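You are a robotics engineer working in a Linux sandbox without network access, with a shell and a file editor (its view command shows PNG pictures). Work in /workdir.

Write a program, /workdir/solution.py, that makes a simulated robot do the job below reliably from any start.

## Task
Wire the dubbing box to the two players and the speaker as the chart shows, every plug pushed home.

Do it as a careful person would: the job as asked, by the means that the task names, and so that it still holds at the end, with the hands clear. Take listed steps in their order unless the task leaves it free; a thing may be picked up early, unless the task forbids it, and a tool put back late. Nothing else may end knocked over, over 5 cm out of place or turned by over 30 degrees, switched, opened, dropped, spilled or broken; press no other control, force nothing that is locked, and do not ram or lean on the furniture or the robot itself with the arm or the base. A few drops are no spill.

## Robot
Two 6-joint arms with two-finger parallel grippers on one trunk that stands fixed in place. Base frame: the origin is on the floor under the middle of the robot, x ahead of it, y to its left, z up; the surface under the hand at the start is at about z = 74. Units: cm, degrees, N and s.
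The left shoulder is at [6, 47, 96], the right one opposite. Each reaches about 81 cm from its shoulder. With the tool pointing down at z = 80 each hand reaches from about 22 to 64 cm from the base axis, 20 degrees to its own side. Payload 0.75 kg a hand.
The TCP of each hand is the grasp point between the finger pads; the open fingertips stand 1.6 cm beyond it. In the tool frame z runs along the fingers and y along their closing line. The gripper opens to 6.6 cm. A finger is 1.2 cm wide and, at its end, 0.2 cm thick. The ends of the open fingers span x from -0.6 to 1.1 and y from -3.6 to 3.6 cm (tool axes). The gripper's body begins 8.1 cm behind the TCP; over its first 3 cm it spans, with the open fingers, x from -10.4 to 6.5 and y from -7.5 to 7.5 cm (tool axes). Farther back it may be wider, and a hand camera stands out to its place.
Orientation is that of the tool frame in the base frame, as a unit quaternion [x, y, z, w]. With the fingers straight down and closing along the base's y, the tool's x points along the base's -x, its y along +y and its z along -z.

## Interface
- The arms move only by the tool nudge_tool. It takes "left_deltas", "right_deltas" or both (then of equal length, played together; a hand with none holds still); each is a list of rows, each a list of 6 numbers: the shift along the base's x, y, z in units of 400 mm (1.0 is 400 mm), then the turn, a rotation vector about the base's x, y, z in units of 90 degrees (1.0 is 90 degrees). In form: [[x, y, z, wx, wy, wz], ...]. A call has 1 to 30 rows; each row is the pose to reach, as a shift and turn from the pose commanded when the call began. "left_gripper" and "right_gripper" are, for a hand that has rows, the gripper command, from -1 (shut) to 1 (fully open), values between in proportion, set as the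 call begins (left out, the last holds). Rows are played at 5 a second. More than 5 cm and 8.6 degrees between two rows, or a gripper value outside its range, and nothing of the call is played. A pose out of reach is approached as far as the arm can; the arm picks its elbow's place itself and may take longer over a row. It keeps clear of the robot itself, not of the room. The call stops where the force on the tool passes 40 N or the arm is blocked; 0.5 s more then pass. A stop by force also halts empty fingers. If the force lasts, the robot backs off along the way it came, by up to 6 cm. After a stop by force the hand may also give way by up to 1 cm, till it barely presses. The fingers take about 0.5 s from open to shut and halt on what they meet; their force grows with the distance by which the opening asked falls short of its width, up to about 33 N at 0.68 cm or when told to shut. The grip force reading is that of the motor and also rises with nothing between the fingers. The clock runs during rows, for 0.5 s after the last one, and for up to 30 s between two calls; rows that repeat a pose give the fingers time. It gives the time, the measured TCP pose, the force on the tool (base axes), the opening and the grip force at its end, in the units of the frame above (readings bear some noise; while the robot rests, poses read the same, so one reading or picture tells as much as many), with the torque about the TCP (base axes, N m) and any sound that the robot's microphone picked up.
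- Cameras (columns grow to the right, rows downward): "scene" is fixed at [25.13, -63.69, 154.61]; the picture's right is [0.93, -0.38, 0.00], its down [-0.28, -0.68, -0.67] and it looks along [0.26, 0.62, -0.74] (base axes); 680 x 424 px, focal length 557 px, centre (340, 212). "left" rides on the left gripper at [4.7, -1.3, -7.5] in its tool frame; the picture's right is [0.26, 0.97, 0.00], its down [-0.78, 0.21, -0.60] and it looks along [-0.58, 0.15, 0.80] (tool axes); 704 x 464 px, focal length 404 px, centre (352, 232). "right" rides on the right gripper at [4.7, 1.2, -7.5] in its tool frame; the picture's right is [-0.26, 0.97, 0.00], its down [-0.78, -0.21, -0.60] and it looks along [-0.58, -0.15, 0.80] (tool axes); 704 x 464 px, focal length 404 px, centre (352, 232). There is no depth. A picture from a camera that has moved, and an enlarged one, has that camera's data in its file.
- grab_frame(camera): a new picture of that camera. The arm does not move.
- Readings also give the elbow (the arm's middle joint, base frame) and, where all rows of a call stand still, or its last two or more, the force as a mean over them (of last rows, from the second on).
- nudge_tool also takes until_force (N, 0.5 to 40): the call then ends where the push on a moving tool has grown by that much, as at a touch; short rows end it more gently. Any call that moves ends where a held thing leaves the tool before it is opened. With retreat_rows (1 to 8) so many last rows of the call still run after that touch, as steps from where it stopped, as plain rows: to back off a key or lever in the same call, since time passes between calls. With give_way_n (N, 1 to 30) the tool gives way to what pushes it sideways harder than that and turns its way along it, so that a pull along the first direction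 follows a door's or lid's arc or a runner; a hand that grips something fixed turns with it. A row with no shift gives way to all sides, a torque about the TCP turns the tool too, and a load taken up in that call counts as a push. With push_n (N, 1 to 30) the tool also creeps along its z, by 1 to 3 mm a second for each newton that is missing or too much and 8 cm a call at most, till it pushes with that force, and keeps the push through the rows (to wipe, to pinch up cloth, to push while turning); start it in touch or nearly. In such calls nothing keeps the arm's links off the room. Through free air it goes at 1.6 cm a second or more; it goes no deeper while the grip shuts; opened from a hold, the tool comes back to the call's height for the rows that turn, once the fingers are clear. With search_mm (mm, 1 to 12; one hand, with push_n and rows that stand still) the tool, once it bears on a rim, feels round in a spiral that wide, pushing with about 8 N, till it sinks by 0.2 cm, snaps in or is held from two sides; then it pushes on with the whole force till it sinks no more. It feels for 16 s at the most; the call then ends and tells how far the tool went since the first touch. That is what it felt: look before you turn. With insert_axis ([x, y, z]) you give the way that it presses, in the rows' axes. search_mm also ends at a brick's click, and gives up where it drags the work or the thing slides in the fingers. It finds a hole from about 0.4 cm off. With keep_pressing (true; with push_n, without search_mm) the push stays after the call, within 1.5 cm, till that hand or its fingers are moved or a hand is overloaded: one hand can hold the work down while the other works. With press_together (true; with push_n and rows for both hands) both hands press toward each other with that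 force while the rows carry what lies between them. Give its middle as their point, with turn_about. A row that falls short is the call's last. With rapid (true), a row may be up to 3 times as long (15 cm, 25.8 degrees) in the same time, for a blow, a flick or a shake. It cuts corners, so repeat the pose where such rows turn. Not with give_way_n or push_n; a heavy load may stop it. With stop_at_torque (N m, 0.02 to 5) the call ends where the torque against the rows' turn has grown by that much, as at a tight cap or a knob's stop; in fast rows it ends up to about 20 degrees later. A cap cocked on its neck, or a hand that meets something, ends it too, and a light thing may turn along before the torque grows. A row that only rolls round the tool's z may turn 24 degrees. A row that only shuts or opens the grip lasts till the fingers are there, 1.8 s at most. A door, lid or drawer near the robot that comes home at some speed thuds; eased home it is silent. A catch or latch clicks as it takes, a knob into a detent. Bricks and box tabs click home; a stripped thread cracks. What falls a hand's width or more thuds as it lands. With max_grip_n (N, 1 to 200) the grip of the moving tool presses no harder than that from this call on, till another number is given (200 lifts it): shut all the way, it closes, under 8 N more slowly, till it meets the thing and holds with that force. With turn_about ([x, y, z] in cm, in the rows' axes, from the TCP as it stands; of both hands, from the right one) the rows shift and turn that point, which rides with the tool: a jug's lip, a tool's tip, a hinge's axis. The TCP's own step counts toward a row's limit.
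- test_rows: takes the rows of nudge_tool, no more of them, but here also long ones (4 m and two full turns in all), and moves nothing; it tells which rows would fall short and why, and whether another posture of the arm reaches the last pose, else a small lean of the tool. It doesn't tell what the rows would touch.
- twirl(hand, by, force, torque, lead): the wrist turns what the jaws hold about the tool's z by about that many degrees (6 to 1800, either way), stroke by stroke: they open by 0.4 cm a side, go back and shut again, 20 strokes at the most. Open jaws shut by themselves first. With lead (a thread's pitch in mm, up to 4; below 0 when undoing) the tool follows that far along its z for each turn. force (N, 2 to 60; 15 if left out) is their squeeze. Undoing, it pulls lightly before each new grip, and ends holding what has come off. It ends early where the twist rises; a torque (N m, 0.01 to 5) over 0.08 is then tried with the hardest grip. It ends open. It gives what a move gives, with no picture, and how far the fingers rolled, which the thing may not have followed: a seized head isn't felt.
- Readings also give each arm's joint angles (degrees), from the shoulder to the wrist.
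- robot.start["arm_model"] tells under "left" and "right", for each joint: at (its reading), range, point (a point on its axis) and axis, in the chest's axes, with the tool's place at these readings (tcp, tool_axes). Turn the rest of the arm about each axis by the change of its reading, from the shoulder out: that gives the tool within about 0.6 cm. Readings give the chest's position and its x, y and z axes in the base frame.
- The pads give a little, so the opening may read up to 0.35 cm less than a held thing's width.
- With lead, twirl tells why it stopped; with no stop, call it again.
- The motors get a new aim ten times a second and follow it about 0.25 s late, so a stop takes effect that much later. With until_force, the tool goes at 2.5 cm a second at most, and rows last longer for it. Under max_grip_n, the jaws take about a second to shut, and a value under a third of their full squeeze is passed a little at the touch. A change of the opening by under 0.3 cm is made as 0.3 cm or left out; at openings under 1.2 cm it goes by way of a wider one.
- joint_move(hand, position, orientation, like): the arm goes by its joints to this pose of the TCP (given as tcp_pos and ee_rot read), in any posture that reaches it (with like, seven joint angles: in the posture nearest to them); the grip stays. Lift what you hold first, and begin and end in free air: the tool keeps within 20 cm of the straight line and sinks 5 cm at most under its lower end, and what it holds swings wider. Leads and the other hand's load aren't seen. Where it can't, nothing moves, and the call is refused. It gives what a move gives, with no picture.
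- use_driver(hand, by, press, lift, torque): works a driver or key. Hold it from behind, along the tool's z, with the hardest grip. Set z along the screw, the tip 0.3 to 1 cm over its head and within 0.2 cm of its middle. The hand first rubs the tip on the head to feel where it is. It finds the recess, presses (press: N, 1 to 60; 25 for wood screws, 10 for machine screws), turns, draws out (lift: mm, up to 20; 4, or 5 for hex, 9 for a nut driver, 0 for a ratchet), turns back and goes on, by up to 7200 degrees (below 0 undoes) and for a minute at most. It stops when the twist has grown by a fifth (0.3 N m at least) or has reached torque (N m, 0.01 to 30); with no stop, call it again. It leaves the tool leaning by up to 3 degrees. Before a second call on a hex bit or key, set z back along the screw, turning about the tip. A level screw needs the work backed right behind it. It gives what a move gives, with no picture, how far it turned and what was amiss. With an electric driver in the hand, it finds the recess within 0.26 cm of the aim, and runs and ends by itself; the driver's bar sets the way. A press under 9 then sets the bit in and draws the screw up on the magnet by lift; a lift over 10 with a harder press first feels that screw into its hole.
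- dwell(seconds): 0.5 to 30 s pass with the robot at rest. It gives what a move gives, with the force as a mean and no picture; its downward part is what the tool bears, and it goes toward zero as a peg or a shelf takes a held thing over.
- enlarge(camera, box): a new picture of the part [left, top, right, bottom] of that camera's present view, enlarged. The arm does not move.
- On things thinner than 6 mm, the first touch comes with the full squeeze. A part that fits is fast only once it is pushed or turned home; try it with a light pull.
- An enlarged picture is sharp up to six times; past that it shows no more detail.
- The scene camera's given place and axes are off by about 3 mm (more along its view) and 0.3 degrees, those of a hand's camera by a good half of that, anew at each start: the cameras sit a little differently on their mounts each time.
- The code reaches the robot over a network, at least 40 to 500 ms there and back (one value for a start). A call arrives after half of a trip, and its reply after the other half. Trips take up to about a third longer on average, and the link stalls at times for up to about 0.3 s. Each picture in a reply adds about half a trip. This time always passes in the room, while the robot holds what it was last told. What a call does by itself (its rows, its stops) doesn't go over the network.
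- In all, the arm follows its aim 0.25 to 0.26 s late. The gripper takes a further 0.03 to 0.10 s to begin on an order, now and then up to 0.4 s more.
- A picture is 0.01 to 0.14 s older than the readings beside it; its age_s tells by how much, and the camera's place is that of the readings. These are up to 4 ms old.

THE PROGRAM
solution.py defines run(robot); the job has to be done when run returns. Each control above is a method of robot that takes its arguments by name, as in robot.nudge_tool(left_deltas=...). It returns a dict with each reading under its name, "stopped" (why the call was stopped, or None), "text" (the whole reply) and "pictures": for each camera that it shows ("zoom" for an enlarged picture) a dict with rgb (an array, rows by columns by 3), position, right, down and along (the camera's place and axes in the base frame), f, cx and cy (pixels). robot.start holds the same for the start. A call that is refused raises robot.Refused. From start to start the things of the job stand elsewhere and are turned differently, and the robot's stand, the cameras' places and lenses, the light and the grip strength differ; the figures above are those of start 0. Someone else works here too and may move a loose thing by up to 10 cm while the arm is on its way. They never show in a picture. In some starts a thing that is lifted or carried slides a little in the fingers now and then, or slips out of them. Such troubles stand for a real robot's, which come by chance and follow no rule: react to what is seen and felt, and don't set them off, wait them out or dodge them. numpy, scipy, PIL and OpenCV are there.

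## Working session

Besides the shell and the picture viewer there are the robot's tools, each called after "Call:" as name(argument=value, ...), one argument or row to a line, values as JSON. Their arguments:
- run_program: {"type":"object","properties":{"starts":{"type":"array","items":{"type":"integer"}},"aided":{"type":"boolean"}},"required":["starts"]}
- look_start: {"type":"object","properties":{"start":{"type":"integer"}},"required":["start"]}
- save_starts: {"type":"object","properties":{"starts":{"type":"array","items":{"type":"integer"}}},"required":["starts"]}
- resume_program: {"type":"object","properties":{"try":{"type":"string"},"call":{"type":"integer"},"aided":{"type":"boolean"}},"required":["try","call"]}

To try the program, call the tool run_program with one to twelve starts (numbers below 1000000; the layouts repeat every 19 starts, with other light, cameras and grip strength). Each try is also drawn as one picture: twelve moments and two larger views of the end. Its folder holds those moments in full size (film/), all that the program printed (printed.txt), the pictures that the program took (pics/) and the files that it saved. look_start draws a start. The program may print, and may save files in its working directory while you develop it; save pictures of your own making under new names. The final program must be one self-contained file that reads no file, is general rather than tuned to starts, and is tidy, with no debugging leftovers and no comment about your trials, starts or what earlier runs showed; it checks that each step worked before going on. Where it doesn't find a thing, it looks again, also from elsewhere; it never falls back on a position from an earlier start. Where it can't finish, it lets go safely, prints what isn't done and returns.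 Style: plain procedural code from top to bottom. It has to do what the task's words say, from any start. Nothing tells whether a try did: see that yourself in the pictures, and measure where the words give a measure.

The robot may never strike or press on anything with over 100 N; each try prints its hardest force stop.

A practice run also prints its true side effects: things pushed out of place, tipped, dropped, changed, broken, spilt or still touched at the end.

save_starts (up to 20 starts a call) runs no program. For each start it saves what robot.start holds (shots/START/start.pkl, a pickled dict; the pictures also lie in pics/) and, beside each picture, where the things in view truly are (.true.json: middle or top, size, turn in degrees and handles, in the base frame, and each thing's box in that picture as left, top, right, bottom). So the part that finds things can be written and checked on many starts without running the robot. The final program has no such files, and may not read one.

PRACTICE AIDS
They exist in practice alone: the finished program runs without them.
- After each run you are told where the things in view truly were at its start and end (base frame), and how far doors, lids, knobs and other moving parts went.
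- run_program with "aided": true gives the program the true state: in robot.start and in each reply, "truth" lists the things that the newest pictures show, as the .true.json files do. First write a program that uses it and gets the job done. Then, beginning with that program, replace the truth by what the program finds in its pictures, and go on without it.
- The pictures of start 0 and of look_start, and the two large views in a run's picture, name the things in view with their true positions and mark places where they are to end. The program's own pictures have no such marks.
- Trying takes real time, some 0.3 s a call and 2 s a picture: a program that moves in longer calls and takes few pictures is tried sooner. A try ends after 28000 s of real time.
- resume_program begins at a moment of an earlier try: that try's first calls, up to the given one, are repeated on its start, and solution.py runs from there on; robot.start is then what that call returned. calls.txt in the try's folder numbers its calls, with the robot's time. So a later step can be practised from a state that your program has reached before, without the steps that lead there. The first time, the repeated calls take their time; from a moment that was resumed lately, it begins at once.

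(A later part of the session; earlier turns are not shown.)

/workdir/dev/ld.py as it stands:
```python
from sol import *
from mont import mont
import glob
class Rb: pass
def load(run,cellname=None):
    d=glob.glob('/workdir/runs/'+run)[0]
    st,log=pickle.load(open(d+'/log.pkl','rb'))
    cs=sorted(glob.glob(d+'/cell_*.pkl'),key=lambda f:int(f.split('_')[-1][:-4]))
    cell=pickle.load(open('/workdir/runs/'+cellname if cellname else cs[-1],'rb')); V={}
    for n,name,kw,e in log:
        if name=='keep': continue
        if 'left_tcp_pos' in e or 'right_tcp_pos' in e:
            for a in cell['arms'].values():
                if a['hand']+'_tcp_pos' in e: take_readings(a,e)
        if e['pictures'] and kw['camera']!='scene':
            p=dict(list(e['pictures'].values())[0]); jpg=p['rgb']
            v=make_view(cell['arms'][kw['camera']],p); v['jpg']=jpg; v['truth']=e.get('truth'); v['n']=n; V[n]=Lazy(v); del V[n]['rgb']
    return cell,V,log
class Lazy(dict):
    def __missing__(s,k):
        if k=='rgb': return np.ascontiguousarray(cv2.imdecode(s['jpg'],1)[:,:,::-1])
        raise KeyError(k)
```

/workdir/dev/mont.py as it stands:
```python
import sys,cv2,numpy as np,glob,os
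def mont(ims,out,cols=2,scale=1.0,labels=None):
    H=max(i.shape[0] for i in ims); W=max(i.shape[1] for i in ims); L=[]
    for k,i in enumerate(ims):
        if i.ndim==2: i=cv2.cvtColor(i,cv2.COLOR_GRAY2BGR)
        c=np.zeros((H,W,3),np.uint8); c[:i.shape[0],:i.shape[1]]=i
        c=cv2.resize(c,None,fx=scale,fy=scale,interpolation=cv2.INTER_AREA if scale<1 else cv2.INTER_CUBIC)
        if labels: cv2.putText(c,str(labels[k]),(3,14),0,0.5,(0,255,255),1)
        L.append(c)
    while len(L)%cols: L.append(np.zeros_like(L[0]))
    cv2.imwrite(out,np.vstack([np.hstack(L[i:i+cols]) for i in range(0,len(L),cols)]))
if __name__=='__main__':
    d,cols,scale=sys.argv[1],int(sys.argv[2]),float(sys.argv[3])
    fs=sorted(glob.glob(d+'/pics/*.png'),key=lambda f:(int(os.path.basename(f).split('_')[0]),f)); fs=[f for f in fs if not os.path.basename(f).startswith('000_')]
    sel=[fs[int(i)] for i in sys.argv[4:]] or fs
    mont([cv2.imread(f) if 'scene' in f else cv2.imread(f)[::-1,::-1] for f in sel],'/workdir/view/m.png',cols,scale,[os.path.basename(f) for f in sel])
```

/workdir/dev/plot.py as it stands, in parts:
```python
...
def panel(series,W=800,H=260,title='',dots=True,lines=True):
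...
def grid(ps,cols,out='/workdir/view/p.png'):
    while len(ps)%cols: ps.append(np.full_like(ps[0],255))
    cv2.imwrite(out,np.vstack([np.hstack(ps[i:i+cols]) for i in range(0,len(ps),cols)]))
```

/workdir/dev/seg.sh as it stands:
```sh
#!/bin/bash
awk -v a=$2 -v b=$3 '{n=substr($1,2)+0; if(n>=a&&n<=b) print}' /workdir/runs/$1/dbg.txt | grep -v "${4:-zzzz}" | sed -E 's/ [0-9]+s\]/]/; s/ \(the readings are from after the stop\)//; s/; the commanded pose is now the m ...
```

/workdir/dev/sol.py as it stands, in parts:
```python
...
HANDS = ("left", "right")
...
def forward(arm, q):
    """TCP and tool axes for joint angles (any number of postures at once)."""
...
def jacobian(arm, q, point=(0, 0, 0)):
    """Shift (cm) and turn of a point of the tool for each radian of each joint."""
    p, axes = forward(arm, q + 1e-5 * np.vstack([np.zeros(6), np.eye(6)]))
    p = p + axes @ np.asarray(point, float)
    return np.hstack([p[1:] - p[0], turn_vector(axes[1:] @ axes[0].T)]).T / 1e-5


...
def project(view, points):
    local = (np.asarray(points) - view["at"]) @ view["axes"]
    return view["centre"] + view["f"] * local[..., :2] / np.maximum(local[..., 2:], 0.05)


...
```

```bash
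cd /workdir && W=260 dev/seg.sh 013_start1 162 262 'hover\|press'; echo; W=260 dev/seg.sh 013_start0 204 405 'hover\|press'; echo; W=260 dev/seg.sh 013_start13 696 730 'hover\|press'
```

```text
[166]  found white 1 [([32.9, -12.2, 74.8] 9, 0.96), ([50.6, -47., 74.8] 70, 0.71), ([35.3, -32.8, 74.7] -97, 0.68), ([42.8, -32.9, 74.7] 113, 0.63), ([30.9, -12.3, 74.6] 173, 0.62)] [[32.2, -12.1, 74.7], [43.4, -0.6, 74.7]]
[168]   close 0.0 [([32.95, -12.2, 74.71] 9, 0.92), ([32.74, -1.52, 74.6] 92, 0.78), ([36.44, -25.63, 74.87] 110, 0.68), ([42.67, -24.16, 74.56] 133, 0.65)] [[32.2, -12.1, 74.7], [43.4, -0.6, 74.7]]
[168]  PLAN white right direct port 2 [25. 0. 0.] 2.17
[170]   pick along -0.3 clutter 0.44 refit [-0.01 0. 0.05] h 0.74 pitch -0.05 1.0 1.0
[172]   down [-0.05 -0.11 0.18] [-3.5 -5.3 7.3]
[175]   held [-0.06 -0.09 1.38] lean 23.77 skew -0.01 match 0.88 open 1.15
[178]   held [-0.06 -0.09 1.38] lean 23.26 skew -0.01 match 0.92 open 1.15
[179]   collar port 2 [0.04 0.22 0.07] 1.0 roll 5.0 cost 0.59 [45. 62. 54. -19. 45. 57.]
[186]   held [-0.07 -0.1 1.42] lean 22.45 skew 0.0 match 0.84 open 1.15
[187]   collar port 2 [0.04 0.22 0.06] 1.0 roll 5.0 cost 0.59 [45. 64. 52. -17. 46. 56.]
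[195]   held [-0.1 -0.11 1.45] lean 22.8 skew -0.0 match 0.81 open 1.15
[196]   collar port 2 [0.04 0.21 0.05] 1.0 roll 5.0 cost 0.56 [45. 62. 53. -17. 46. 56.]
[206]    !! right ['heard: snap'] [55.28 -7.33 79.29]
[209]   held [-0.05 -0.1 1.4] lean 22.7 skew -0.01 match 0.92 open 1.15
[209]   HOME right white 4 2 True [1.43 0.04 0.]
[215]  found white 2 [([37.2, -20.2, 74.6] 84, 0.89), ([59.7, -68.9, 74.8] -57, 0.75), ([86.9, -35.9, 74.6] -86, 0.75), ([88.7, -28.6, 74.7] 77, 0.71), ([49.8, -58.2, 76.3] 145, 0.7), ([88.4, -29.8, 74.7] 67, 0.65), ([43.5, -62.3, 74.6] 114, 0.64), ([77., -30.
[217]   close 0.0 [([31.42, -4.59, 74.16] -84, 0.67), ([49.69, -15.6, 76.99] 13, 0.66), ([50.06, -14.93, 74.72] -151, 0.64), ([24.81, -7.61, 74.59] 125, 0.62)] [[55.0, -7.4, 78.2], [44.0, -1.8, 74.7]]
[221]  found white 2 [([44.8, -1.9, 74.5] 168, 0.98), ([35.4, -31.2, 75.] -106, 0.74), ([55.7, -26.9, 74.7] -25, 0.72), ([56.6, -6.2, 74.5] -162, 0.7), ([54., -7.4, 74.7] 12, 0.67), ([51.9, -11.2, 74.5] 177, 0.66), ([52.3, -9.3, 74.4] -154, 0.64), ([46.2, -41.
[223]   close 0.6 [([32.15, -12.29, 74.7] 23, 0.72), ([46.59, 8.84, 74.55] -68, 0.69), ([31.8, 10.71, 74.51] 61, 0.67), ([40.12, 11.7, 74.78] 108, 0.64)] [[55.0, -7.4, 78.2], [44.0, -1.8, 74.7]]
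[225]  found white 1 [([44.9, -1.7, 74.4] 169, 1.0), ([55., -29.7, 74.8] -100, 0.74), ([51.4, 6.4, 76.9] 10, 0.72), ([52.1, 4.7, 74.9] -21, 0.68), ([52.3, -0.9, 74.7] -101, 0.68)] [[55.0, -7.4, 78.2], [44.0, -1.8, 74.7]]
[227]   close 0.6 [([31.8, -12.29, 74.68] 26, 0.72), ([45.78, 3.88, 74.72] -89, 0.65), ([39.53, 11.85, 74.81] 108, 0.64)] [[55.0, -7.4, 78.2], [44.0, -1.8, 74.7]]
[229]  found white 1 [([44.9, -1.7, 74.4] 168, 0.99), ([52.1, 4.8, 74.9] -21, 0.71), ([52.3, 7.4, 75.1] 17, 0.68), ([45.9, 18.1, 74.7] 94, 0.65), ([55., -30.8, 74.7] -69, 0.62), ([44.3, 13.6, 74.8] 73, 0.61)] [[55.0, -7.4, 78.2], [44.0, -1.8, 74.7]]
[231]   close 0.6 [([28.67, -5.2, 77.23] -85, 0.81), ([31.55, -12.49, 74.75] 25, 0.71), ([40.74, 8.71, 74.71] -75, 0.63), ([39.58, 12.04, 74.81] 108, 0.63), ([45.92, 4.4, 74.9] -89, 0.62), ([24.26, -6.73, 75.04] -129, 0.6)] [[55.0, -7.4, 78.2], [44.0, -1.8, 74
[233]  found white 1 [([44.9, -1.7, 74.4] 168, 1.0), ([51.9, -1.5, 75.4] -105, 0.76), ([54.9, -28.4, 75.4] -107, 0.72), ([52.2, 4.8, 74.9] -20, 0.69), ([49.3, -11.9, 74.5] -145, 0.63)] [[55.0, -7.4, 78.2], [44.0, -1.8, 74.7]]
[235]   close 0.6 [([31.7, -12.54, 74.64] 24, 0.72), ([45.72, 4.24, 74.25] -89, 0.64), ([39.57, 11.62, 74.8] 108, 0.63), ([45.72, 10.37, 74.7] 90, 0.62)] [[55.0, -7.4, 78.2], [44.0, -1.8, 74.7]]
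[237]  found white 1 [([44.9, -1.7, 74.4] 168, 1.0), ([52.2, -1.4, 74.7] -95, 0.7), ([52.1, 6.5, 76.2] -11, 0.68), ([55., -29.5, 74.9] -94, 0.68), ([55.7, 9.3, 74.8] -160, 0.66)] [[55.0, -7.4, 78.2], [44.0, -1.8, 74.7]]
[239]   close 0.6 [([27.77, -5.29, 76.58] -87, 0.79), ([31.84, -12.29, 74.83] 24, 0.75), ([45.75, 3.87, 74.56] -90, 0.64), ([39.6, 11.61, 74.77] 108, 0.63), ([40.74, 8.35, 74.83] -74, 0.61)] [[55.0, -7.4, 78.2], [44.0, -1.8, 74.7]]
[241]  found white 1 [([44.9, -1.7, 74.4] 168, 0.99), ([52.2, -1.4, 74.8] -95, 0.7), ([55., -29.8, 74.8] -97, 0.67), ([45.9, 18.5, 74.7] 95, 0.65)] [[55.0, -7.4, 78.2], [44.0, -1.8, 74.7]]
[243]   close 0.6 [([31.32, -12.53, 74.57] 26, 0.74), ([45.76, 3.91, 74.56] -89, 0.65), ([40.75, 8.35, 74.81] -75, 0.63), ([39.57, 11.76, 74.79] 108, 0.63), ([45.72, 10.13, 74.77] 90, 0.61), ([26.44, -2.21, 75.44] -96, 0.61), ([24.94, -6.72, 74.77] -87, 0.61)]
[245]  found white 1 [([44.9, -1.7, 74.5] 168, 0.99), ([51.7, 6., 76.9] 1, 0.76), ([52.2, -1., 74.6] -100, 0.73), ([52.2, 4.8, 74.9] -19, 0.69), ([44.7, 13., 74.8] -80, 0.66), ([45.9, 17.9, 74.7] 98, 0.64)] [[55.0, -7.4, 78.2], [44.0, -1.8, 74.7]]
[247]   close 0.6 [([45.67, 3.68, 74.69] -89, 0.66), ([23.09, -7.28, 74.68] -174, 0.65), ([24.43, -5.47, 74.7] -124, 0.64), ([39.39, 12.16, 74.79] 108, 0.63), ([40.45, 10.05, 74.67] -57, 0.61), ([25.87, -6.34, 76.01] -134, 0.6)] [[55.0, -7.4, 78.2], [44.0, -1.
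[249]  found white 1 [([44.9, -1.7, 74.5] 169, 0.99), ([52., -1.5, 75.2] -104, 0.76), ([55.4, -29.5, 74.8] -99, 0.74), ([55.7, 9.2, 74.8] -156, 0.72), ([44.7, 13.2, 74.7] -81, 0.67), ([49.2, -11.9, 74.7] -148, 0.62)] [[55.0, -7.4, 78.2], [44.0, -1.8, 74.7]]
[251]   close 0.6 [([45.99, 4.34, 75.07] -173, 0.8), ([31.99, -12.44, 74.66] 26, 0.7), ([39.72, 11.62, 74.79] 108, 0.63), ([33.71, 9.14, 74.67] 139, 0.63), ([40.77, 8.72, 74.97] -71, 0.62)] [[55.0, -7.4, 78.2], [44.0, -1.8, 74.7]]
[253]  found white 1 [([44.9, -1.7, 74.5] 168, 1.0), ([52., -1.5, 75.3] -104, 0.8), ([55., -29.8, 74.8] -97, 0.74), ([55.7, 9.2, 74.8] -160, 0.68), ([44.7, 13.1, 74.7] -81, 0.68)] [[55.0, -7.4, 78.2], [44.0, -1.8, 74.7]]
[255]   close 0.6 [([24.24, -5.84, 74.62] -125, 0.69), ([31.52, -12.6, 74.64] 26, 0.69), ([45.7, 3.79, 74.64] -89, 0.66), ([39.45, 11.6, 74.79] 108, 0.63)] [[55.0, -7.4, 78.2], [44.0, -1.8, 74.7]]
[257]  found white 1 [([44.8, -1.7, 74.4] 168, 0.99), ([55.1, -29.7, 74.8] -97, 0.7), ([52.2, -1.5, 74.7] -92, 0.7), ([46.3, 18.4, 74.7] 76, 0.62)] [[55.0, -7.4, 78.2], [44.0, -1.8, 74.7]]
[259]   close 0.6 [([27.88, -5.23, 76.74] -86, 0.81), ([31.52, -12.46, 74.58] 26, 0.75), ([39.66, 12.04, 74.79] 108, 0.63)] [[55.0, -7.4, 78.2], [44.0, -1.8, 74.7]]
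[261]  found yellow 1 [([35.6, -22.1, 74.5] 79, 1.0), ([31.4, -21.5, 74.4] 84, 0.99), ([31.4, -22.8, 74.4] -83, 0.66), ([35.5, -23.3, 74.5] -91, 0.62)] [[30.6, -21.3, 74.8], [34.8, -22.0, 74.7]]

[219]  found white 5 [([37.6, -5.2, 75.1] 156, 0.9), ([49.9, 23.3, 75.] 110, 0.74), ([48.2, 18.8, 77.7] -84, 0.71), ([52.9, 0.7, 74.7] 20, 0.71), ([44.1, -21.1, 75.] 145, 0.7), ([52., 3.6, 76.1] -70, 0.69), ([45.5, -21.8, 75.] -18, 0.68), ([51.2, 54., 74.9] 56
[223]   close 0.0 [([37.76, -5.21, 75.28] 157, 0.79), ([26.73, -3.4, 76.95] 91, 0.71), ([23.26, -5.85, 74.89] -108, 0.67), ([32.6, 3.21, 75.04] 83, 0.65), ([35.21, 9.41, 74.86] -82, 0.64)] [[45.1, 10.0, 74.7], [37.9, -5.1, 74.7]]
[223]  PLAN white right direct port 2 [25. 0. 0.] 3.62
[225]   pick along 0.0 clutter 0.1 refit [-0.08 0.09 -0.36] h 0.65 pitch 0.05 0.63 0.72
[227]   down [-0.28 0.08 0.08] [-2.8 -1.6 3.6]
[230]   held [0.36 -0.12 1.22] lean 38.5 skew -0.03 match 0.56 open 1.16
[230]   lay at [36.62 2. 74.91] [90. 0.] cost 1.36
[239]  found white 2 [([45.8, 12.4, 74.8] 86, 0.93), ([36.1, 1.7, 75.1] 96, 0.86), ([53.6, 13.6, 75.2] 109, 0.76), ([49.9, 23.7, 74.8] 110, 0.75), ([48.5, 21.8, 75.] -79, 0.71), ([45.8, 11.1, 74.7] 84, 0.71), ([57.3, 24.2, 74.7] -153, 0.69), ([46.6, 0., 77.1] 
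[242]   close 0.0 [([44.37, -0.98, 77.16] -7, 0.86), ([30.33, -2.55, 76.5] -103, 0.79)] [[45.7, 12.6, 74.7], [36.2, 1.4, 74.7]]
[247]  found white 2 [([45.8, 12.3, 74.9] 86, 1.0), ([54.7, 33.4, 74.8] -120, 0.79), ([55.4, 34.5, 74.9] 59, 0.74), ([50.3, -24.4, 74.9] 122, 0.69), ([46.7, 34., 74.9] 100, 0.67), ([29.3, -1.1, 75.2] -103, 0.67), ([46.2, 17.1, 75.] 102, 0.66), ([44.6, 24.5, 74
[249]   close 0.0 [([45.83, 12.15, 74.89] 86, 0.99), ([48.86, 25.4, 75.33] 113, 0.71), ([46.55, 15.93, 74.89] -95, 0.62)] [[45.7, 12.6, 74.7], [36.2, 1.4, 74.7]]
[249]  PLAN white left direct tape LEFT [20. 0. -7.] 2.53
[251]   pick along 0.0 clutter 0.37 refit [-0. 0.04 -0.14] h 0.49 pitch -0.02 0.99 1.0
[253]   down [0.02 0.07 0.15] [-3.7 4.5 5.7]
[256]   held [0.34 0.1 1.21] lean 20.63 skew -0.01 match 0.57 open 1.22
[256]   lay at [39.62 22. 74.91] [90. 0.] cost 1.89
[264]  found white 2 [([39.5, 21.8, 74.9] 104, 1.0), ([63.9, 54.4, 74.6] 54, 0.77), ([51.2, 10.9, 75.] -1, 0.71), ([61.6, 25.5, 74.7] -168, 0.68), ([60.3, 25.1, 74.7] -163, 0.67), ([57.3, 24.1, 74.8] -160, 0.67), ([52.3, 17.9, 74.9] -90, 0.62), ([47.8, 41.6, 7
[266]   close 0.0 [([39.59, 21.58, 74.9] 106, 0.94), ([22.34, 27.84, 74.67] 155, 0.82), ([49.4, 25.74, 74.9] 107, 0.76), ([49.76, 24.45, 74.86] -76, 0.71), ([26.09, 17.32, 74.7] -90, 0.66), ([26.21, 19.72, 75.17] 97, 0.63)] [[39.4, 22.0, 74.7], [36.4, 1.5, 74.
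[266]  PLAN white left direct tape LEFT [25. 0. 0.] 1.84
[268]   pick along -1.15 clutter 0.21 refit [-0.04 0.07 -0.19] h 0.45 pitch 0.02 0.95 1.0
[270]   down [-0.02 -0.03 0.13] [-4. 3.6 6.]
[273]   held [-1.65 0.22 2.08] lean 27.61 skew 0.03 match 0.8 open 1.16
[273]   can't plug 0.0 False
[273]   lay at [39.62 22. 74.91] [90. 0.] cost 1.69
[281]  found white 2 [([39.4, 20.2, 75.] 107, 0.99), ([49.6, 11.4, 77.5] -2, 0.77), ([84.6, 59.6, 75.] 164, 0.75), ([61., 25.3, 74.7] 12, 0.67), ([47.9, 42.2, 74.9] -117, 0.63), ([48.6, 43.5, 75.] -117, 0.6), ([58.7, 24.6, 74.8] -163, 0.6)] [[39.3, 20.5, 74.7]
[281]    way 2 0 3 0.55
[283]   close 0.0 [([39.54, 20.08, 74.93] 108, 0.97), ([26.19, 15.99, 74.64] -93, 0.73), ([41., 40.77, 75.14] 90, 0.69), ([25.49, 18.31, 74.26] 97, 0.67), ([41.16, 38.67, 74.77] -82, 0.66)] [[39.3, 20.5, 74.7], [36.4, 1.4, 74.7]]
[283]  PLAN white left direct tape LEFT [25. 0. 0.] 1.73
[285]   pick along 0.0 clutter 0.25 refit [-0.05 0.07 -0.21] h 0.46 pitch -0.0 0.96 1.0
[287]   down [0. 0.14 0.39] [-0.3 -0.9 11.]
[290]   held [0.94 0.02 1.13] lean 5.2 skew 0.02 match 0.46 open 1.13
[290]   lay at [39.62 22. 74.91] [90. 0.] cost 1.71
[298]  found white 2 [([39.7, 22.2, 74.8] 103, 1.0), ([50.2, 10.5, 77.6] -24, 0.77), ([49.2, 1.8, 74.7] -15, 0.75), ([63.3, 25.8, 74.8] 15, 0.7), ([44., 9.8, 78.4] -155, 0.69), ([61.2, 25.4, 74.7] -168, 0.67), ([41.9, 16.2, 74.8] -62, 0.65), ([40., 20.1, 74.8]
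[300]   close 0.0 [([39.78, 21.96, 74.92] 104, 0.94), ([22.64, 28.1, 74.92] 158, 0.85), ([49.26, 25.95, 74.96] 106, 0.77), ([49.6, 24.51, 75.05] -74, 0.74), ([42.17, 34.95, 75.47] -90, 0.61)] [[39.6, 22.4, 74.7], [36.4, 1.5, 74.7]]
[300]  PLAN white left direct tape LEFT [25. 0. 0.] 1.77
[302]   pick along -0.3 clutter 0.14 refit [-0.03 0.08 -0.23] h 0.44 pitch 0.01 0.87 1.0
[304]   down [0. 0.12 0.25] [-8.4 8.6 7.]
[307]   held [-0.55 0.28 2.14] lean 43.02 skew 0.03 match 0.77 open 1.16
[310]   held [0.26 0.08 1.26] lean 26.11 skew 0.0 match 0.69 open 1.16
[311]   collar tape LEFT [-0.12 -0.06 0.01] 1.0 roll 0.0 cost 0.0 [-47. 54. 82. 69. 31. -102.]
[322]    !! left ['heard: snap'] [54.56 13.48 79.53]
[325]   held [0.19 0.12 1.42] lean 25.62 skew 0.01 match 1.0 open 1.16
[325]   HOME left white 1 0 True [1.37 0.02 -0.03]
[329]  found white 1 [([43.7, 7.3, 75.] -142, 0.89), ([52.5, 27.7, 74.9] 80, 0.67), ([52.8, 1.2, 74.8] 8, 0.66), ([53.7, 19.9, 75.] 87, 0.63), ([53.2, 15.5, 74.9] -95, 0.62), ([51.1, 8.7, 75.] -20, 0.6)] [[54.9, 13.9, 78.2], [36.4, 1.5, 74.7]]
[331]   close 0.0 [([45.23, -7.43, 74.6] -91, 0.89), ([37.9, -5.34, 75.] -57, 0.76), ([40.11, -3.46, 75.18] -73, 0.66), ([43.13, 7.53, 75.] -168, 0.65), ([44.14, 7.59, 74.33] -156, 0.64)] [[54.9, 13.9, 78.2], [36.4, 1.5, 74.7]]
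[331]  PLAN white left direct port 2 [25. 0. 14.] 9.94
[333]   pick along 0.0 clutter 0.78 refit [-0.13 -0.11 -0.16] h 0.58 pitch -0.27 0.55 0.56
[336]   down [0.12 -0.01 0.45] [-1.9 1.5 2.4]
[337]   bad grip 0.45 0.17
[343]  found white 2 [([36.3, -6.3, 74.7] -70, 0.84), ([43.4, 36.4, 74.9] 60, 0.83), ([43.4, 6.8, 75.] -155, 0.78), ([34., 0.5, 75.1] 104, 0.78), ([45.7, 31.1, 75.] 105, 0.72), ([46.8, 35.3, 74.9] 104, 0.71), ([55.2, 31.6, 74.7] 58, 0.71), ([54.1, 11.3, 75.] -
[346]   close 0.0 [([53.6, -15.54, 74.15] 142, 0.78)] [[54.9, 13.9, 78.2], [36.4, 1.5, 74.7]]
[348]  found white 1 [([36.4, 1.3, 74.8] 100, 0.95), ([45.7, -27.5, 74.9] 125, 0.69), ([61.6, -22.8, 74.9] -29, 0.69), ([40.5, 16.6, 74.9] 77, 0.67), ([53., -43.5, 75.] -87, 0.66)] [[54.9, 13.9, 78.2], [36.4, 1.5, 74.7]]
[350]   close 0.0 [([48.75, 12.33, 74.27] 52, 0.79), ([36.64, 0.98, 74.91] -78, 0.71), ([40.14, 5.96, 75.08] 70, 0.65), ([36.61, 2.91, 74.95] 82, 0.65)] [[54.9, 13.9, 78.2], [36.4, 1.5, 74.7]]
[350]  PLAN white left direct port 2 [37. 0. -7.] 6.61
[353]   close 0.0 [([36.5, 1.31, 74.82] 101, 0.94), ([25.6, -10.74, 74.92] -141, 0.7), ([40.02, 4.27, 74.35] -1, 0.67), ([43.14, 3.55, 75.2] 177, 0.65), ([48.99, 3.19, 74.99] -2, 0.61)] [[54.9, 13.9, 78.2], [36.4, 1.5, 74.7]]
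[356]   pick along -0.3 clutter 0.24 refit [0. -0. 0.] h 0.56 pitch -0.0 0.96 0.96
[360]   down [-5.01 8.65 0.23] [8.2 -13.9 11.2]
[361]   bad grip 0.23 0.0
[365]  found white 1 [([36.4, 1.2, 74.7] 100, 1.0), ([46.7, 22.8, 74.9] 53, 0.91), ([53.1, -13.4, 75.] -25, 0.74), ([47.3, -19.7, 75.] -55, 0.74), ([43.6, 12.8, 75.] 23, 0.67), ([37., -0.6, 74.9] -60, 0.61)] [[54.9, 13.9, 78.2], [36.4, 1.5, 74.7]]
[368]   close 0.0 [([48.6, 11.66, 75.03] 50, 0.83), ([29.54, 10.97, 76.12] -100, 0.73), ([36.63, 3.25, 74.58] 79, 0.64)] [[54.9, 13.9, 78.2], [36.4, 1.5, 74.7]]
[368]  PLAN white right direct port 2 [25. 0. 0.] 13.03
[370]   pick along -1.15 clutter 0.35 refit [0.01 0.07 -0.1] h 0.22 pitch -0.17 0.5 0.52
[372]   down [-0.05 0.02 0.28] [-6.6 -10.1 2.5]
[375]   held [-1.51 0.33 1.8] lean 48.03 skew 0.01 match 0.52 open 1.16
[375]   lay at [36.62 2. 74.91] [90. 0.] cost 1.11
[381]  found white 1 [([37.2, 0.5, 74.7] 93, 0.94), ([53.9, 14.9, 74.7] -156, 0.72), ([48., 12.8, 74.9] -159, 0.69), ([45.5, -18., 75.] 121, 0.6)] [[54.9, 13.9, 78.2], [37.1, 0.6, 74.9]]
[383]   close 0.0 [([50.18, 8.94, 75.09] -136, 0.81), ([42.72, 6.97, 75.] 69, 0.72), ([22.78, 12.97, 74.41] 128, 0.67), ([45.49, -1.35, 75.91] 15, 0.61)] [[54.9, 13.9, 78.2], [37.1, 0.6, 74.9]]
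[388]  found white 2 [([43.5, 36., 74.9] 59, 0.82), ([43.4, 6.8, 75.] -155, 0.81), ([50., -25.4, 75.] 124, 0.7), ([57.3, 24.2, 74.9] -151, 0.67), ([32., 22.7, 75.8] -116, 0.62), ([46.8, 7.8, 74.8] 3, 0.61), ([33.7, 0.9, 74.8] 109, 0.61)] [[54.9, 13.9, 78.2], [
[390]   close 0.0 [([42.89, 32.1, 75.27] -74, 0.65), ([35.5, 50.06, 75.05] -67, 0.62)] [[54.9, 13.9, 78.2], [37.1, 0.6, 74.9]]
[390]  PLAN white left direct port 2 [37. 0. 0.] 6.78
[390]    way 2 0 3 2.18
[393]   pick along -1.15 clutter 0.48 refit [0.06 -0.03 -0.34] h 0.66 pitch -0.15 0.44 0.54
[395]   down [-0.03 0.08 -0.07] [0.3 0.6 2.4]
[396]   bad grip -0.07 0.23
[400]  found yellow 1 [([49.9, -7.1, 74.7] 28, 1.0), ([44.9, -3., 74.7] 35, 1.0)] [[44.8, -2.8, 74.7], [49.9, -6.8, 74.7]]
[403]   close 0.0 [([49.86, -7.07, 74.78] 29, 1.0), ([44.54, -3.25, 74.83] -144, 0.79)] [[44.8, -2.8, 74.7], [49.9, -6.8, 74.7]]
[403]  PLAN yellow right direct port 6 [25. 0. 0.] 1.13
[405]   pick along -0.3 clutter 0.02 refit [0.01 -0.01 -0.01] h 0.5 pitch 0.02 1.0 1.0

[696]   held [0.29 0. 1.65] lean 18.92 skew 0.02 match 1.0 open 1.17
[696]   HOME left green 0 1 True [1.67 -0.19 -0.06]
[723]  found green 11 [] [[19.2, 16.0, 74.7], [49.9, 19.7, 78.2]]
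[725] END [0, 1, 2, 3, 4, 6, 7, 8, 9, 10, 11] 11 cpu 33.04
```

```bash
cd /workdir
cat > dev/show.py <<'E'
import sys; sys.path.insert(0,'/workdir/dev')
from ld import *
cell,V,log=load(sys.argv[1]); ns=[max(k for k in V if k<=int(a)) for a in sys.argv[4:]]
mont([np.ascontiguousarray(V[n]['rgb'][::-1,::-1,::-1]) for n in ns],'/workdir/view/m.png',int(sys.argv[2]),float(sys.argv[3]),['%d %s'%(n,V[n]['arm']['hand']) for n in ns])
E
python3 dev/show.py 013_start0 3 0.7 230 242 256 290 350 368 383 365 307
```

```text
(no output)
```

View /workdir/view/m.png

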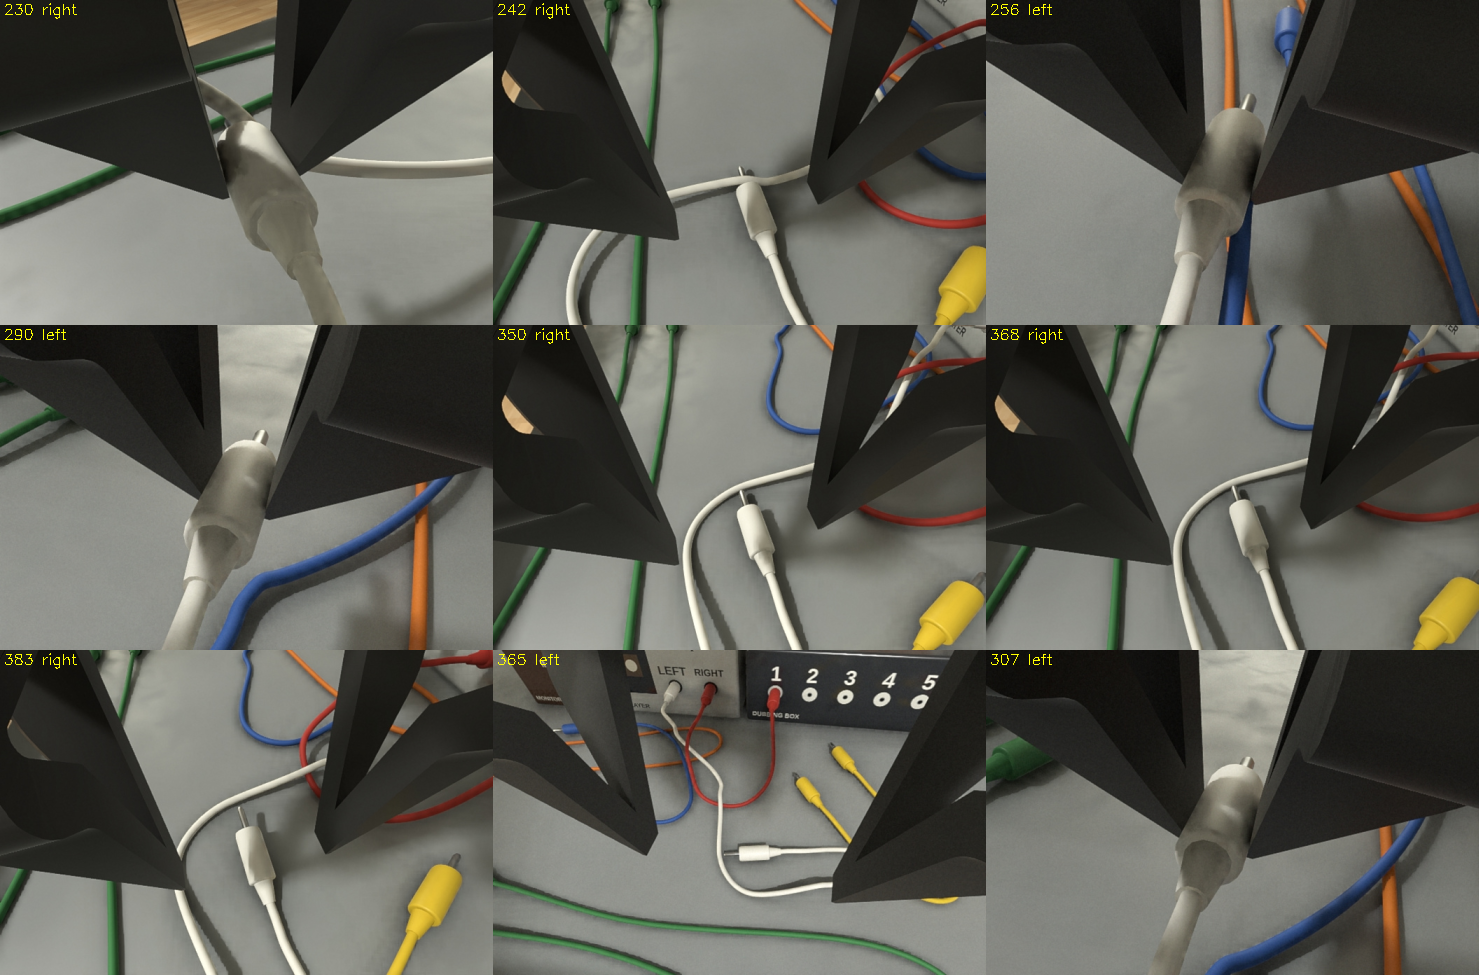

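```bash
cd /workdir/dev && python3 - <<'E'
from ld import *
ims=[]
for run,ns in (('013_start0',(242,290)),('013_start1',(227,186)),):
    cell,V,log=load(run)
    for n in ns:
        rgb=cv2.GaussianBlur(V[n]['rgb'].astype(np.float32),(0,0),1.3)/V[n]['arm']['cast']
        L=np.log(rgb+6)
        w=L[...,0]-L[...,2]
        g=np.stack(np.gradient(L.mean(2)),-1); e=np.linalg.norm(g,axis=-1)
        ims+=[np.ascontiguousarray(x[::-1,::-1]) for x in (V[n]['rgb'][...,::-1],np.clip(100+w*1000,0,255).astype(np.uint8),np.clip(255*e/(e+.012),0,255).astype(np.uint8))]
mont(ims,'/workdir/view/m.png',3,0.65)
E
```

```text
(no output)
```

View /workdir/view/m.png

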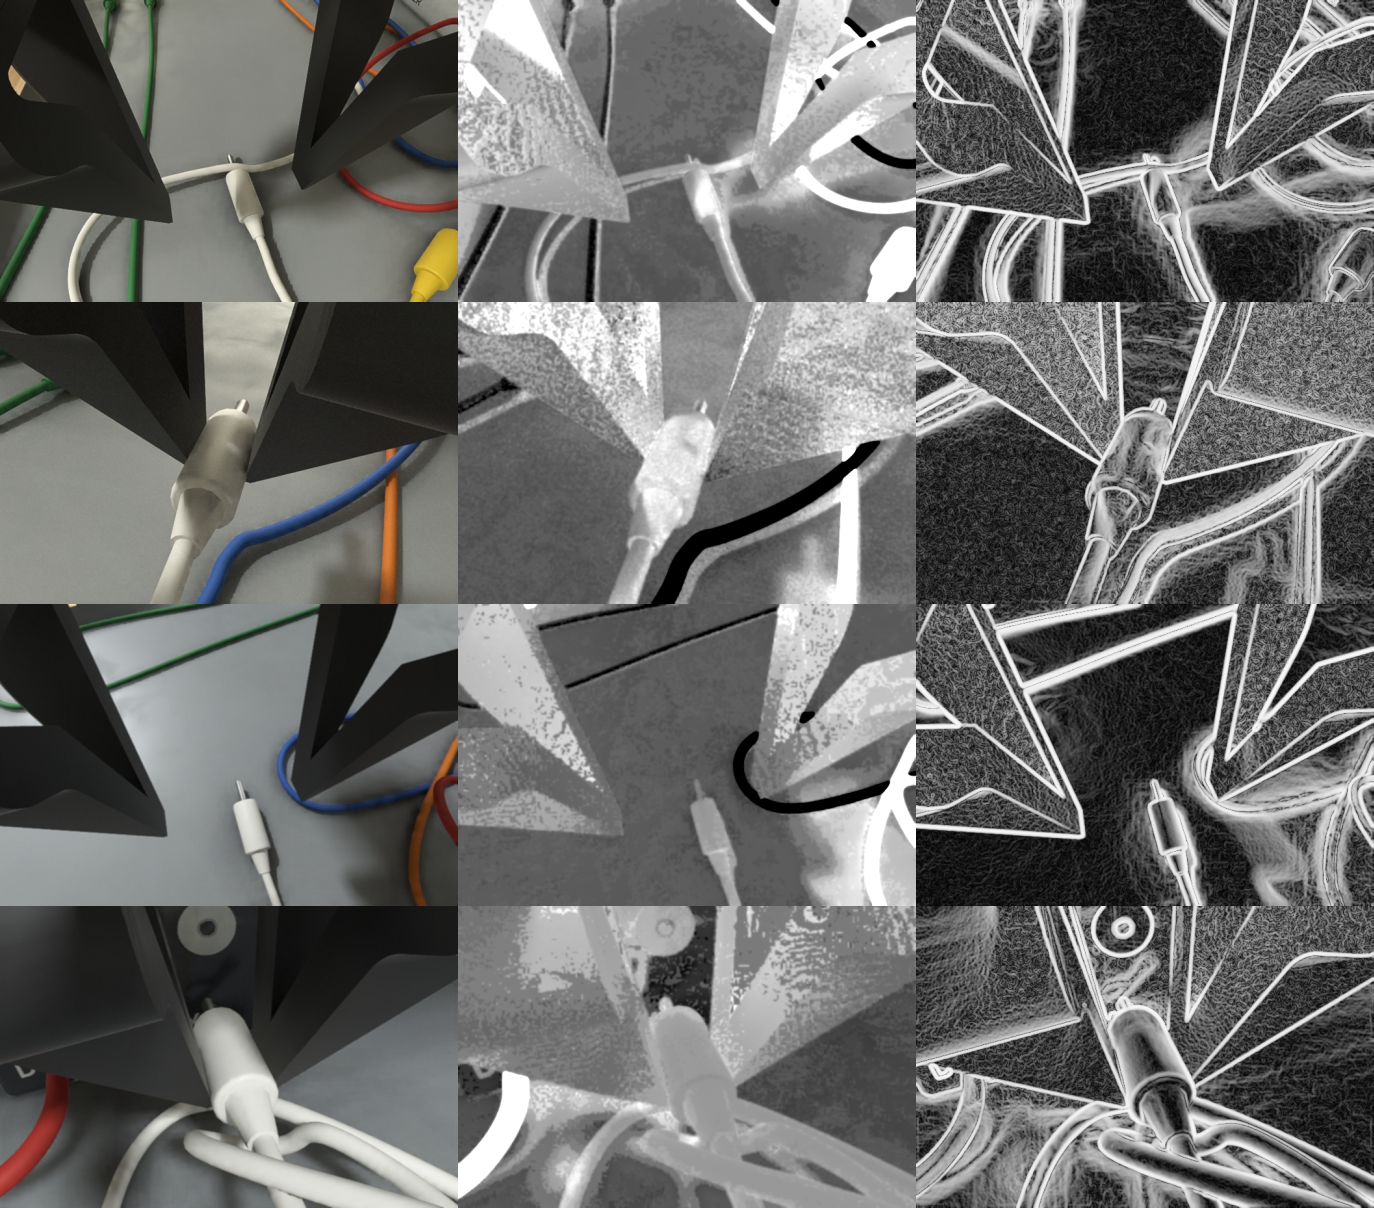

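```bash
cd /workdir/dev && python3 - <<'E'
from ld import *
ims=[]
def sig(v,k):
    rgb=cv2.GaussianBlur(v['rgb'].astype(np.float32),(0,0),1.0)/v['arm']['cast']
    L=np.log(rgb+6); w=L[...,0]-L[...,2]; g=L[...,1]-0.7*L[...,0]-0.3*L[...,2]
    gate=np.clip((0.32-w)/0.12,0,1)*np.clip((0.12-np.abs(g))/0.06,0,1)
    return rgb.mean(2)*np.exp(k*np.minimum(w,0.15))*gate
for run,ns in (('013_start0',(242,290,230,256,365,393)),('013_start1',(227,186,215)),('013_start13',(120,125,190,340)),('013_start8',(270,275,300))):
    cell,V,log=load(run)
    for n in ns:
        n=max(k for k in V if k<=n)
        s=sig(V[n],7)
        ims+=[np.ascontiguousarray(x[::-1,::-1]) for x in (np.clip(s*110/np.median(s[:150]),0,255).astype(np.uint8),)]
mont(ims,'/workdir/view/m.png',4,0.55)
E
```

```text
(no output)
```

View /workdir/view/m.png

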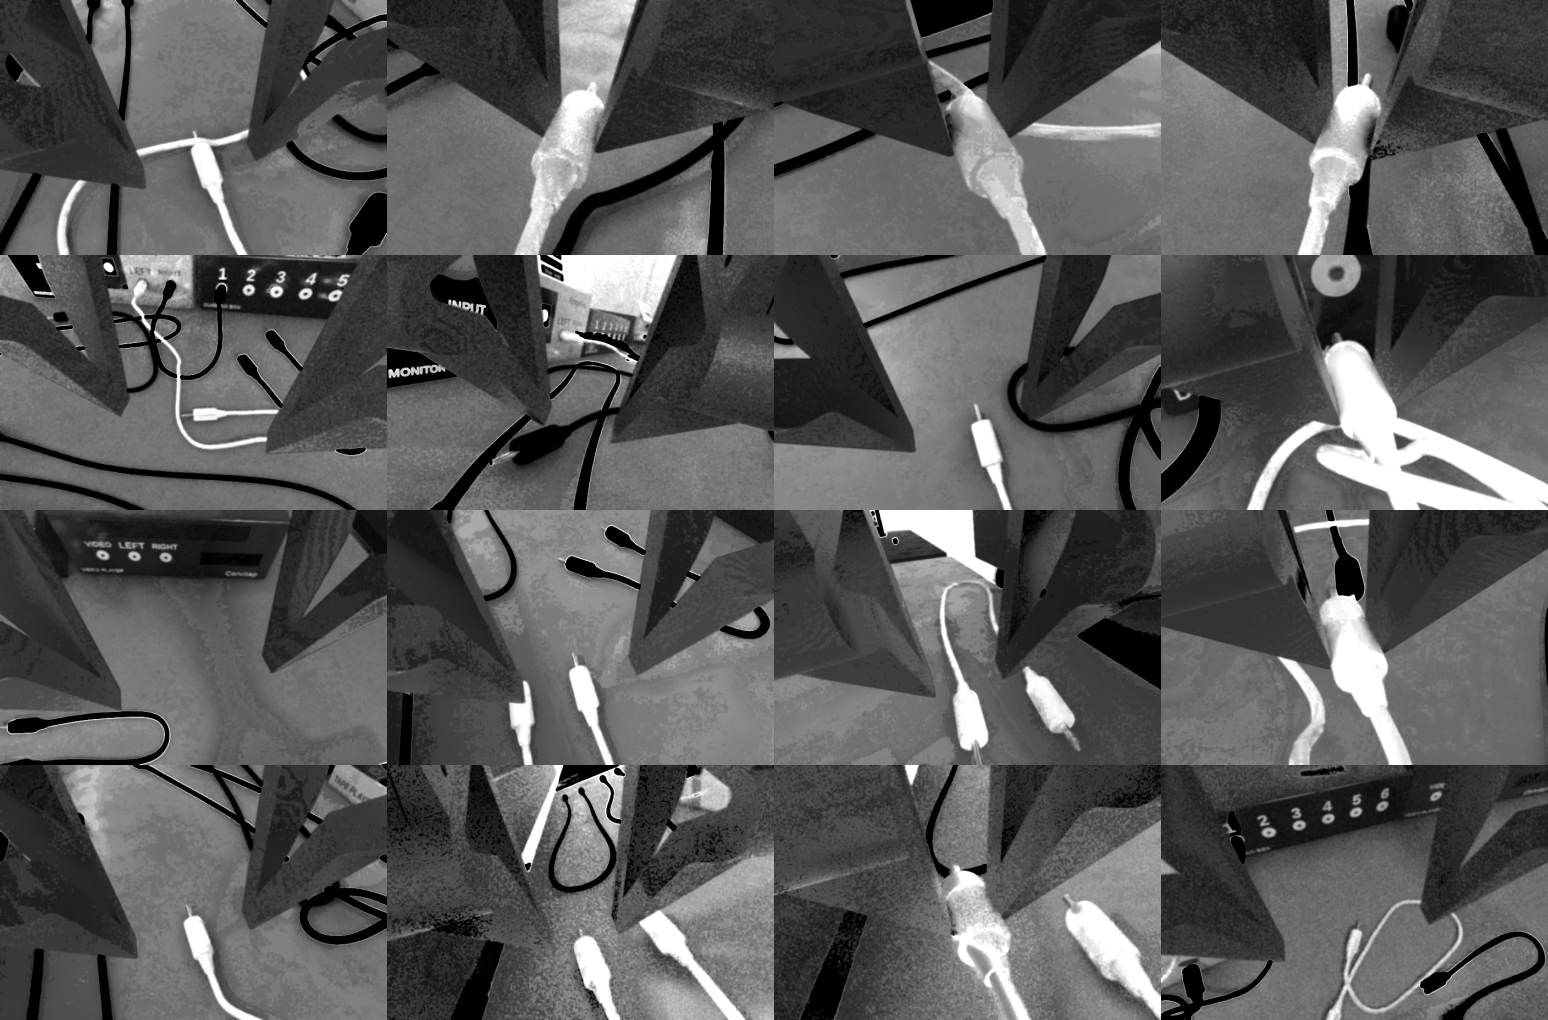

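```bash
cd /workdir
cd dev && python3 - <<'E'
from ld import *
cell,V,log=load('013_start13')
ims=[];lab=[]
for n in sorted(V):
    if n in (30,32,34) or n>697:
        v=V[n]; im=np.ascontiguousarray(v['rgb'][...,::-1]); p=project(v,np.array([19.2,16,74.7]))
        if 0<p[0]<704 and 0<p[1]<464:
            cv2.circle(im,tuple(int(x) for x in p),45,(255,0,255),1); ims.append(np.ascontiguousarray(im[::-1,::-1])); lab.append('%d %s'%(n,v['at'].round()))
        else: print(n,p,v['at'])
mont(ims,'/workdir/view/m.png',3,0.6,lab)
E
```

```text
30 [  55.88 -187.59] [ 25.61  30.81 101.55]
32 [448.22 -62.99] [ 25.84  10.53 100.97]
34 [836.51  39.57] [ 25.52  -2.02 100.75]
702 [460.18 -46.77] [ 25.58  10.3  101.51]
704 [  73.55 -174.7 ] [ 25.7   30.8  101.87]
706 [833.16  37.68] [ 25.46  -2.02 100.24]
709 [1291.43 -431.86] [ 26.11 -20.48 101.18]
711 [1877.71 -622.58] [ 25.7  -38.3  101.58]
714 [ 302.24 -333.16] [ 33.44  19.9  100.8 ]
716 [-173.74 -538.01] [ 33.68  39.57 101.72]
718 [ 764.18 -209.02] [27.97 -0.15 98.73]
721 [1149.2  -677.94] [ 33.66 -11.68 100.31]
723 [1770.16 -949.92] [ 33.86 -29.2  101.65]
```

View /workdir/view/m.png

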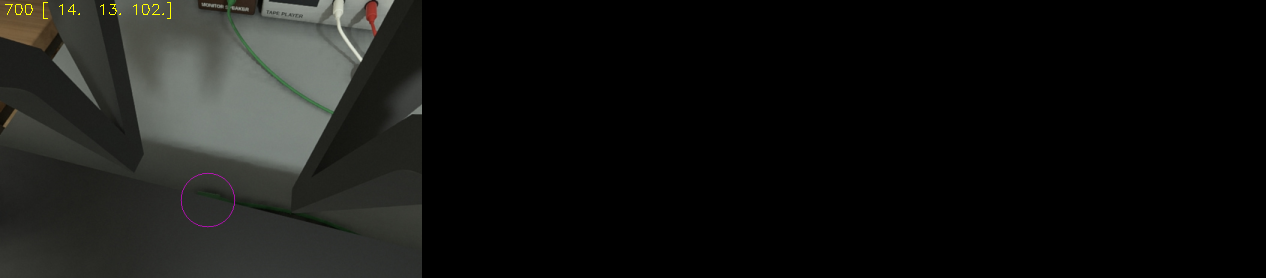

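```bash
cd /workdir
cd dev && python3 - <<'E'
from sol import *
from plot import *
ps=[]
data={}
for run in ('0','1','13','8'):
    S=pickle.load(open('/tmp/ser_013_start%s.pkl'%run,'rb'))
    for h in HANDS:
        rows=[]
        for s in S:
            if s['h']!=h or s['stopped']: continue
            a={'shoulder':s['shoulder']}
            p,_=forward(a,s['read'])
            if p[2]<77.2 or (s['open']<1.5 and p[0]>46): continue
            J=jacobian(a,s['read']); tau=-(s['F']@J[:3]/100+s['T']@J[3:])
            d=np.diff(s['qs'],axis=0); d=d[np.abs(d).max(1)>1e-6]
            if len(d)==0: continue
            rows.append(np.r_[tau,np.degrees(d[-1]),np.degrees(s['read']-s['before']),np.linalg.norm((p-s['shoulder'])[:2])])
        r=np.array(rows); data[run,h]=r
        out=[]
        for j in range(6):
            m=(np.abs(r[:,6+j])>1.5)
            out.append('%.2f/%.2f±%.2f'%(np.median(r[m&(r[:,6+j]>0),j]),np.median(r[m&(r[:,6+j]<0),j]),np.std(np.abs(r[m,j]))))
        print(run,h,len(r),*out)
for j in range(6):
    ser=[]
    for run in ('0','1','13','8'):
        r=data[run,'right']; m=(np.abs(r[:,6+j])>1.5)&(np.abs(r[:,j])<4); ser.append((r[m,18],r[m,j]))
    ps.append(panel(ser,W=500,H=260,title='tau %d vs out'%j,lines=False))
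grid(ps,3)
E
```

```text
0 left 152 0.18/-0.38±0.26 -0.39/0.08±0.49 1.85/-2.58±0.83 0.08/0.08±0.11 -1.36/0.16±0.83 0.10/-0.09±0.03
0 right 150 0.07/-0.19±0.30 -0.59/-0.06±0.52 1.99/-2.80±0.81 -0.12/0.11±0.11 -1.45/0.37±0.88 0.07/-0.08±0.04
1 left 66 0.27/-0.31±0.16 -0.35/0.15±0.46 1.83/-2.11±0.80 0.06/-0.07±0.15 -1.06/-0.03±0.70 0.13/-0.09±0.04
1 right 103 0.15/-0.09±0.29 -0.63/-0.00±0.72 2.01/-3.03±0.78 0.02/0.05±0.12 -0.52/0.34±0.90 0.08/-0.10±0.03
13 left 71 0.16/-0.09±0.26 -0.72/0.02±0.53 2.09/-2.87±0.73 0.14/-0.08±0.16 -1.48/0.21±1.00 0.10/-0.09±0.04
13 right 131 0.17/-0.13±0.33 -0.38/-0.30±0.44 2.01/-2.61±0.66 -0.08/-0.00±0.12 -0.87/0.19±0.82 0.09/-0.09±0.04
8 left 166 0.08/0.00±0.36 -0.49/0.09±0.81 2.27/-2.79±0.87 0.05/-0.07±0.13 -1.24/0.35±0.79 0.11/-0.12±0.06
8 right 163 0.02/-0.27±0.45 0.30/0.01±1.54 2.05/-2.18±1.41 -0.07/-0.06±0.26 0.31/0.03±1.02 0.07/-0.08±0.06
```

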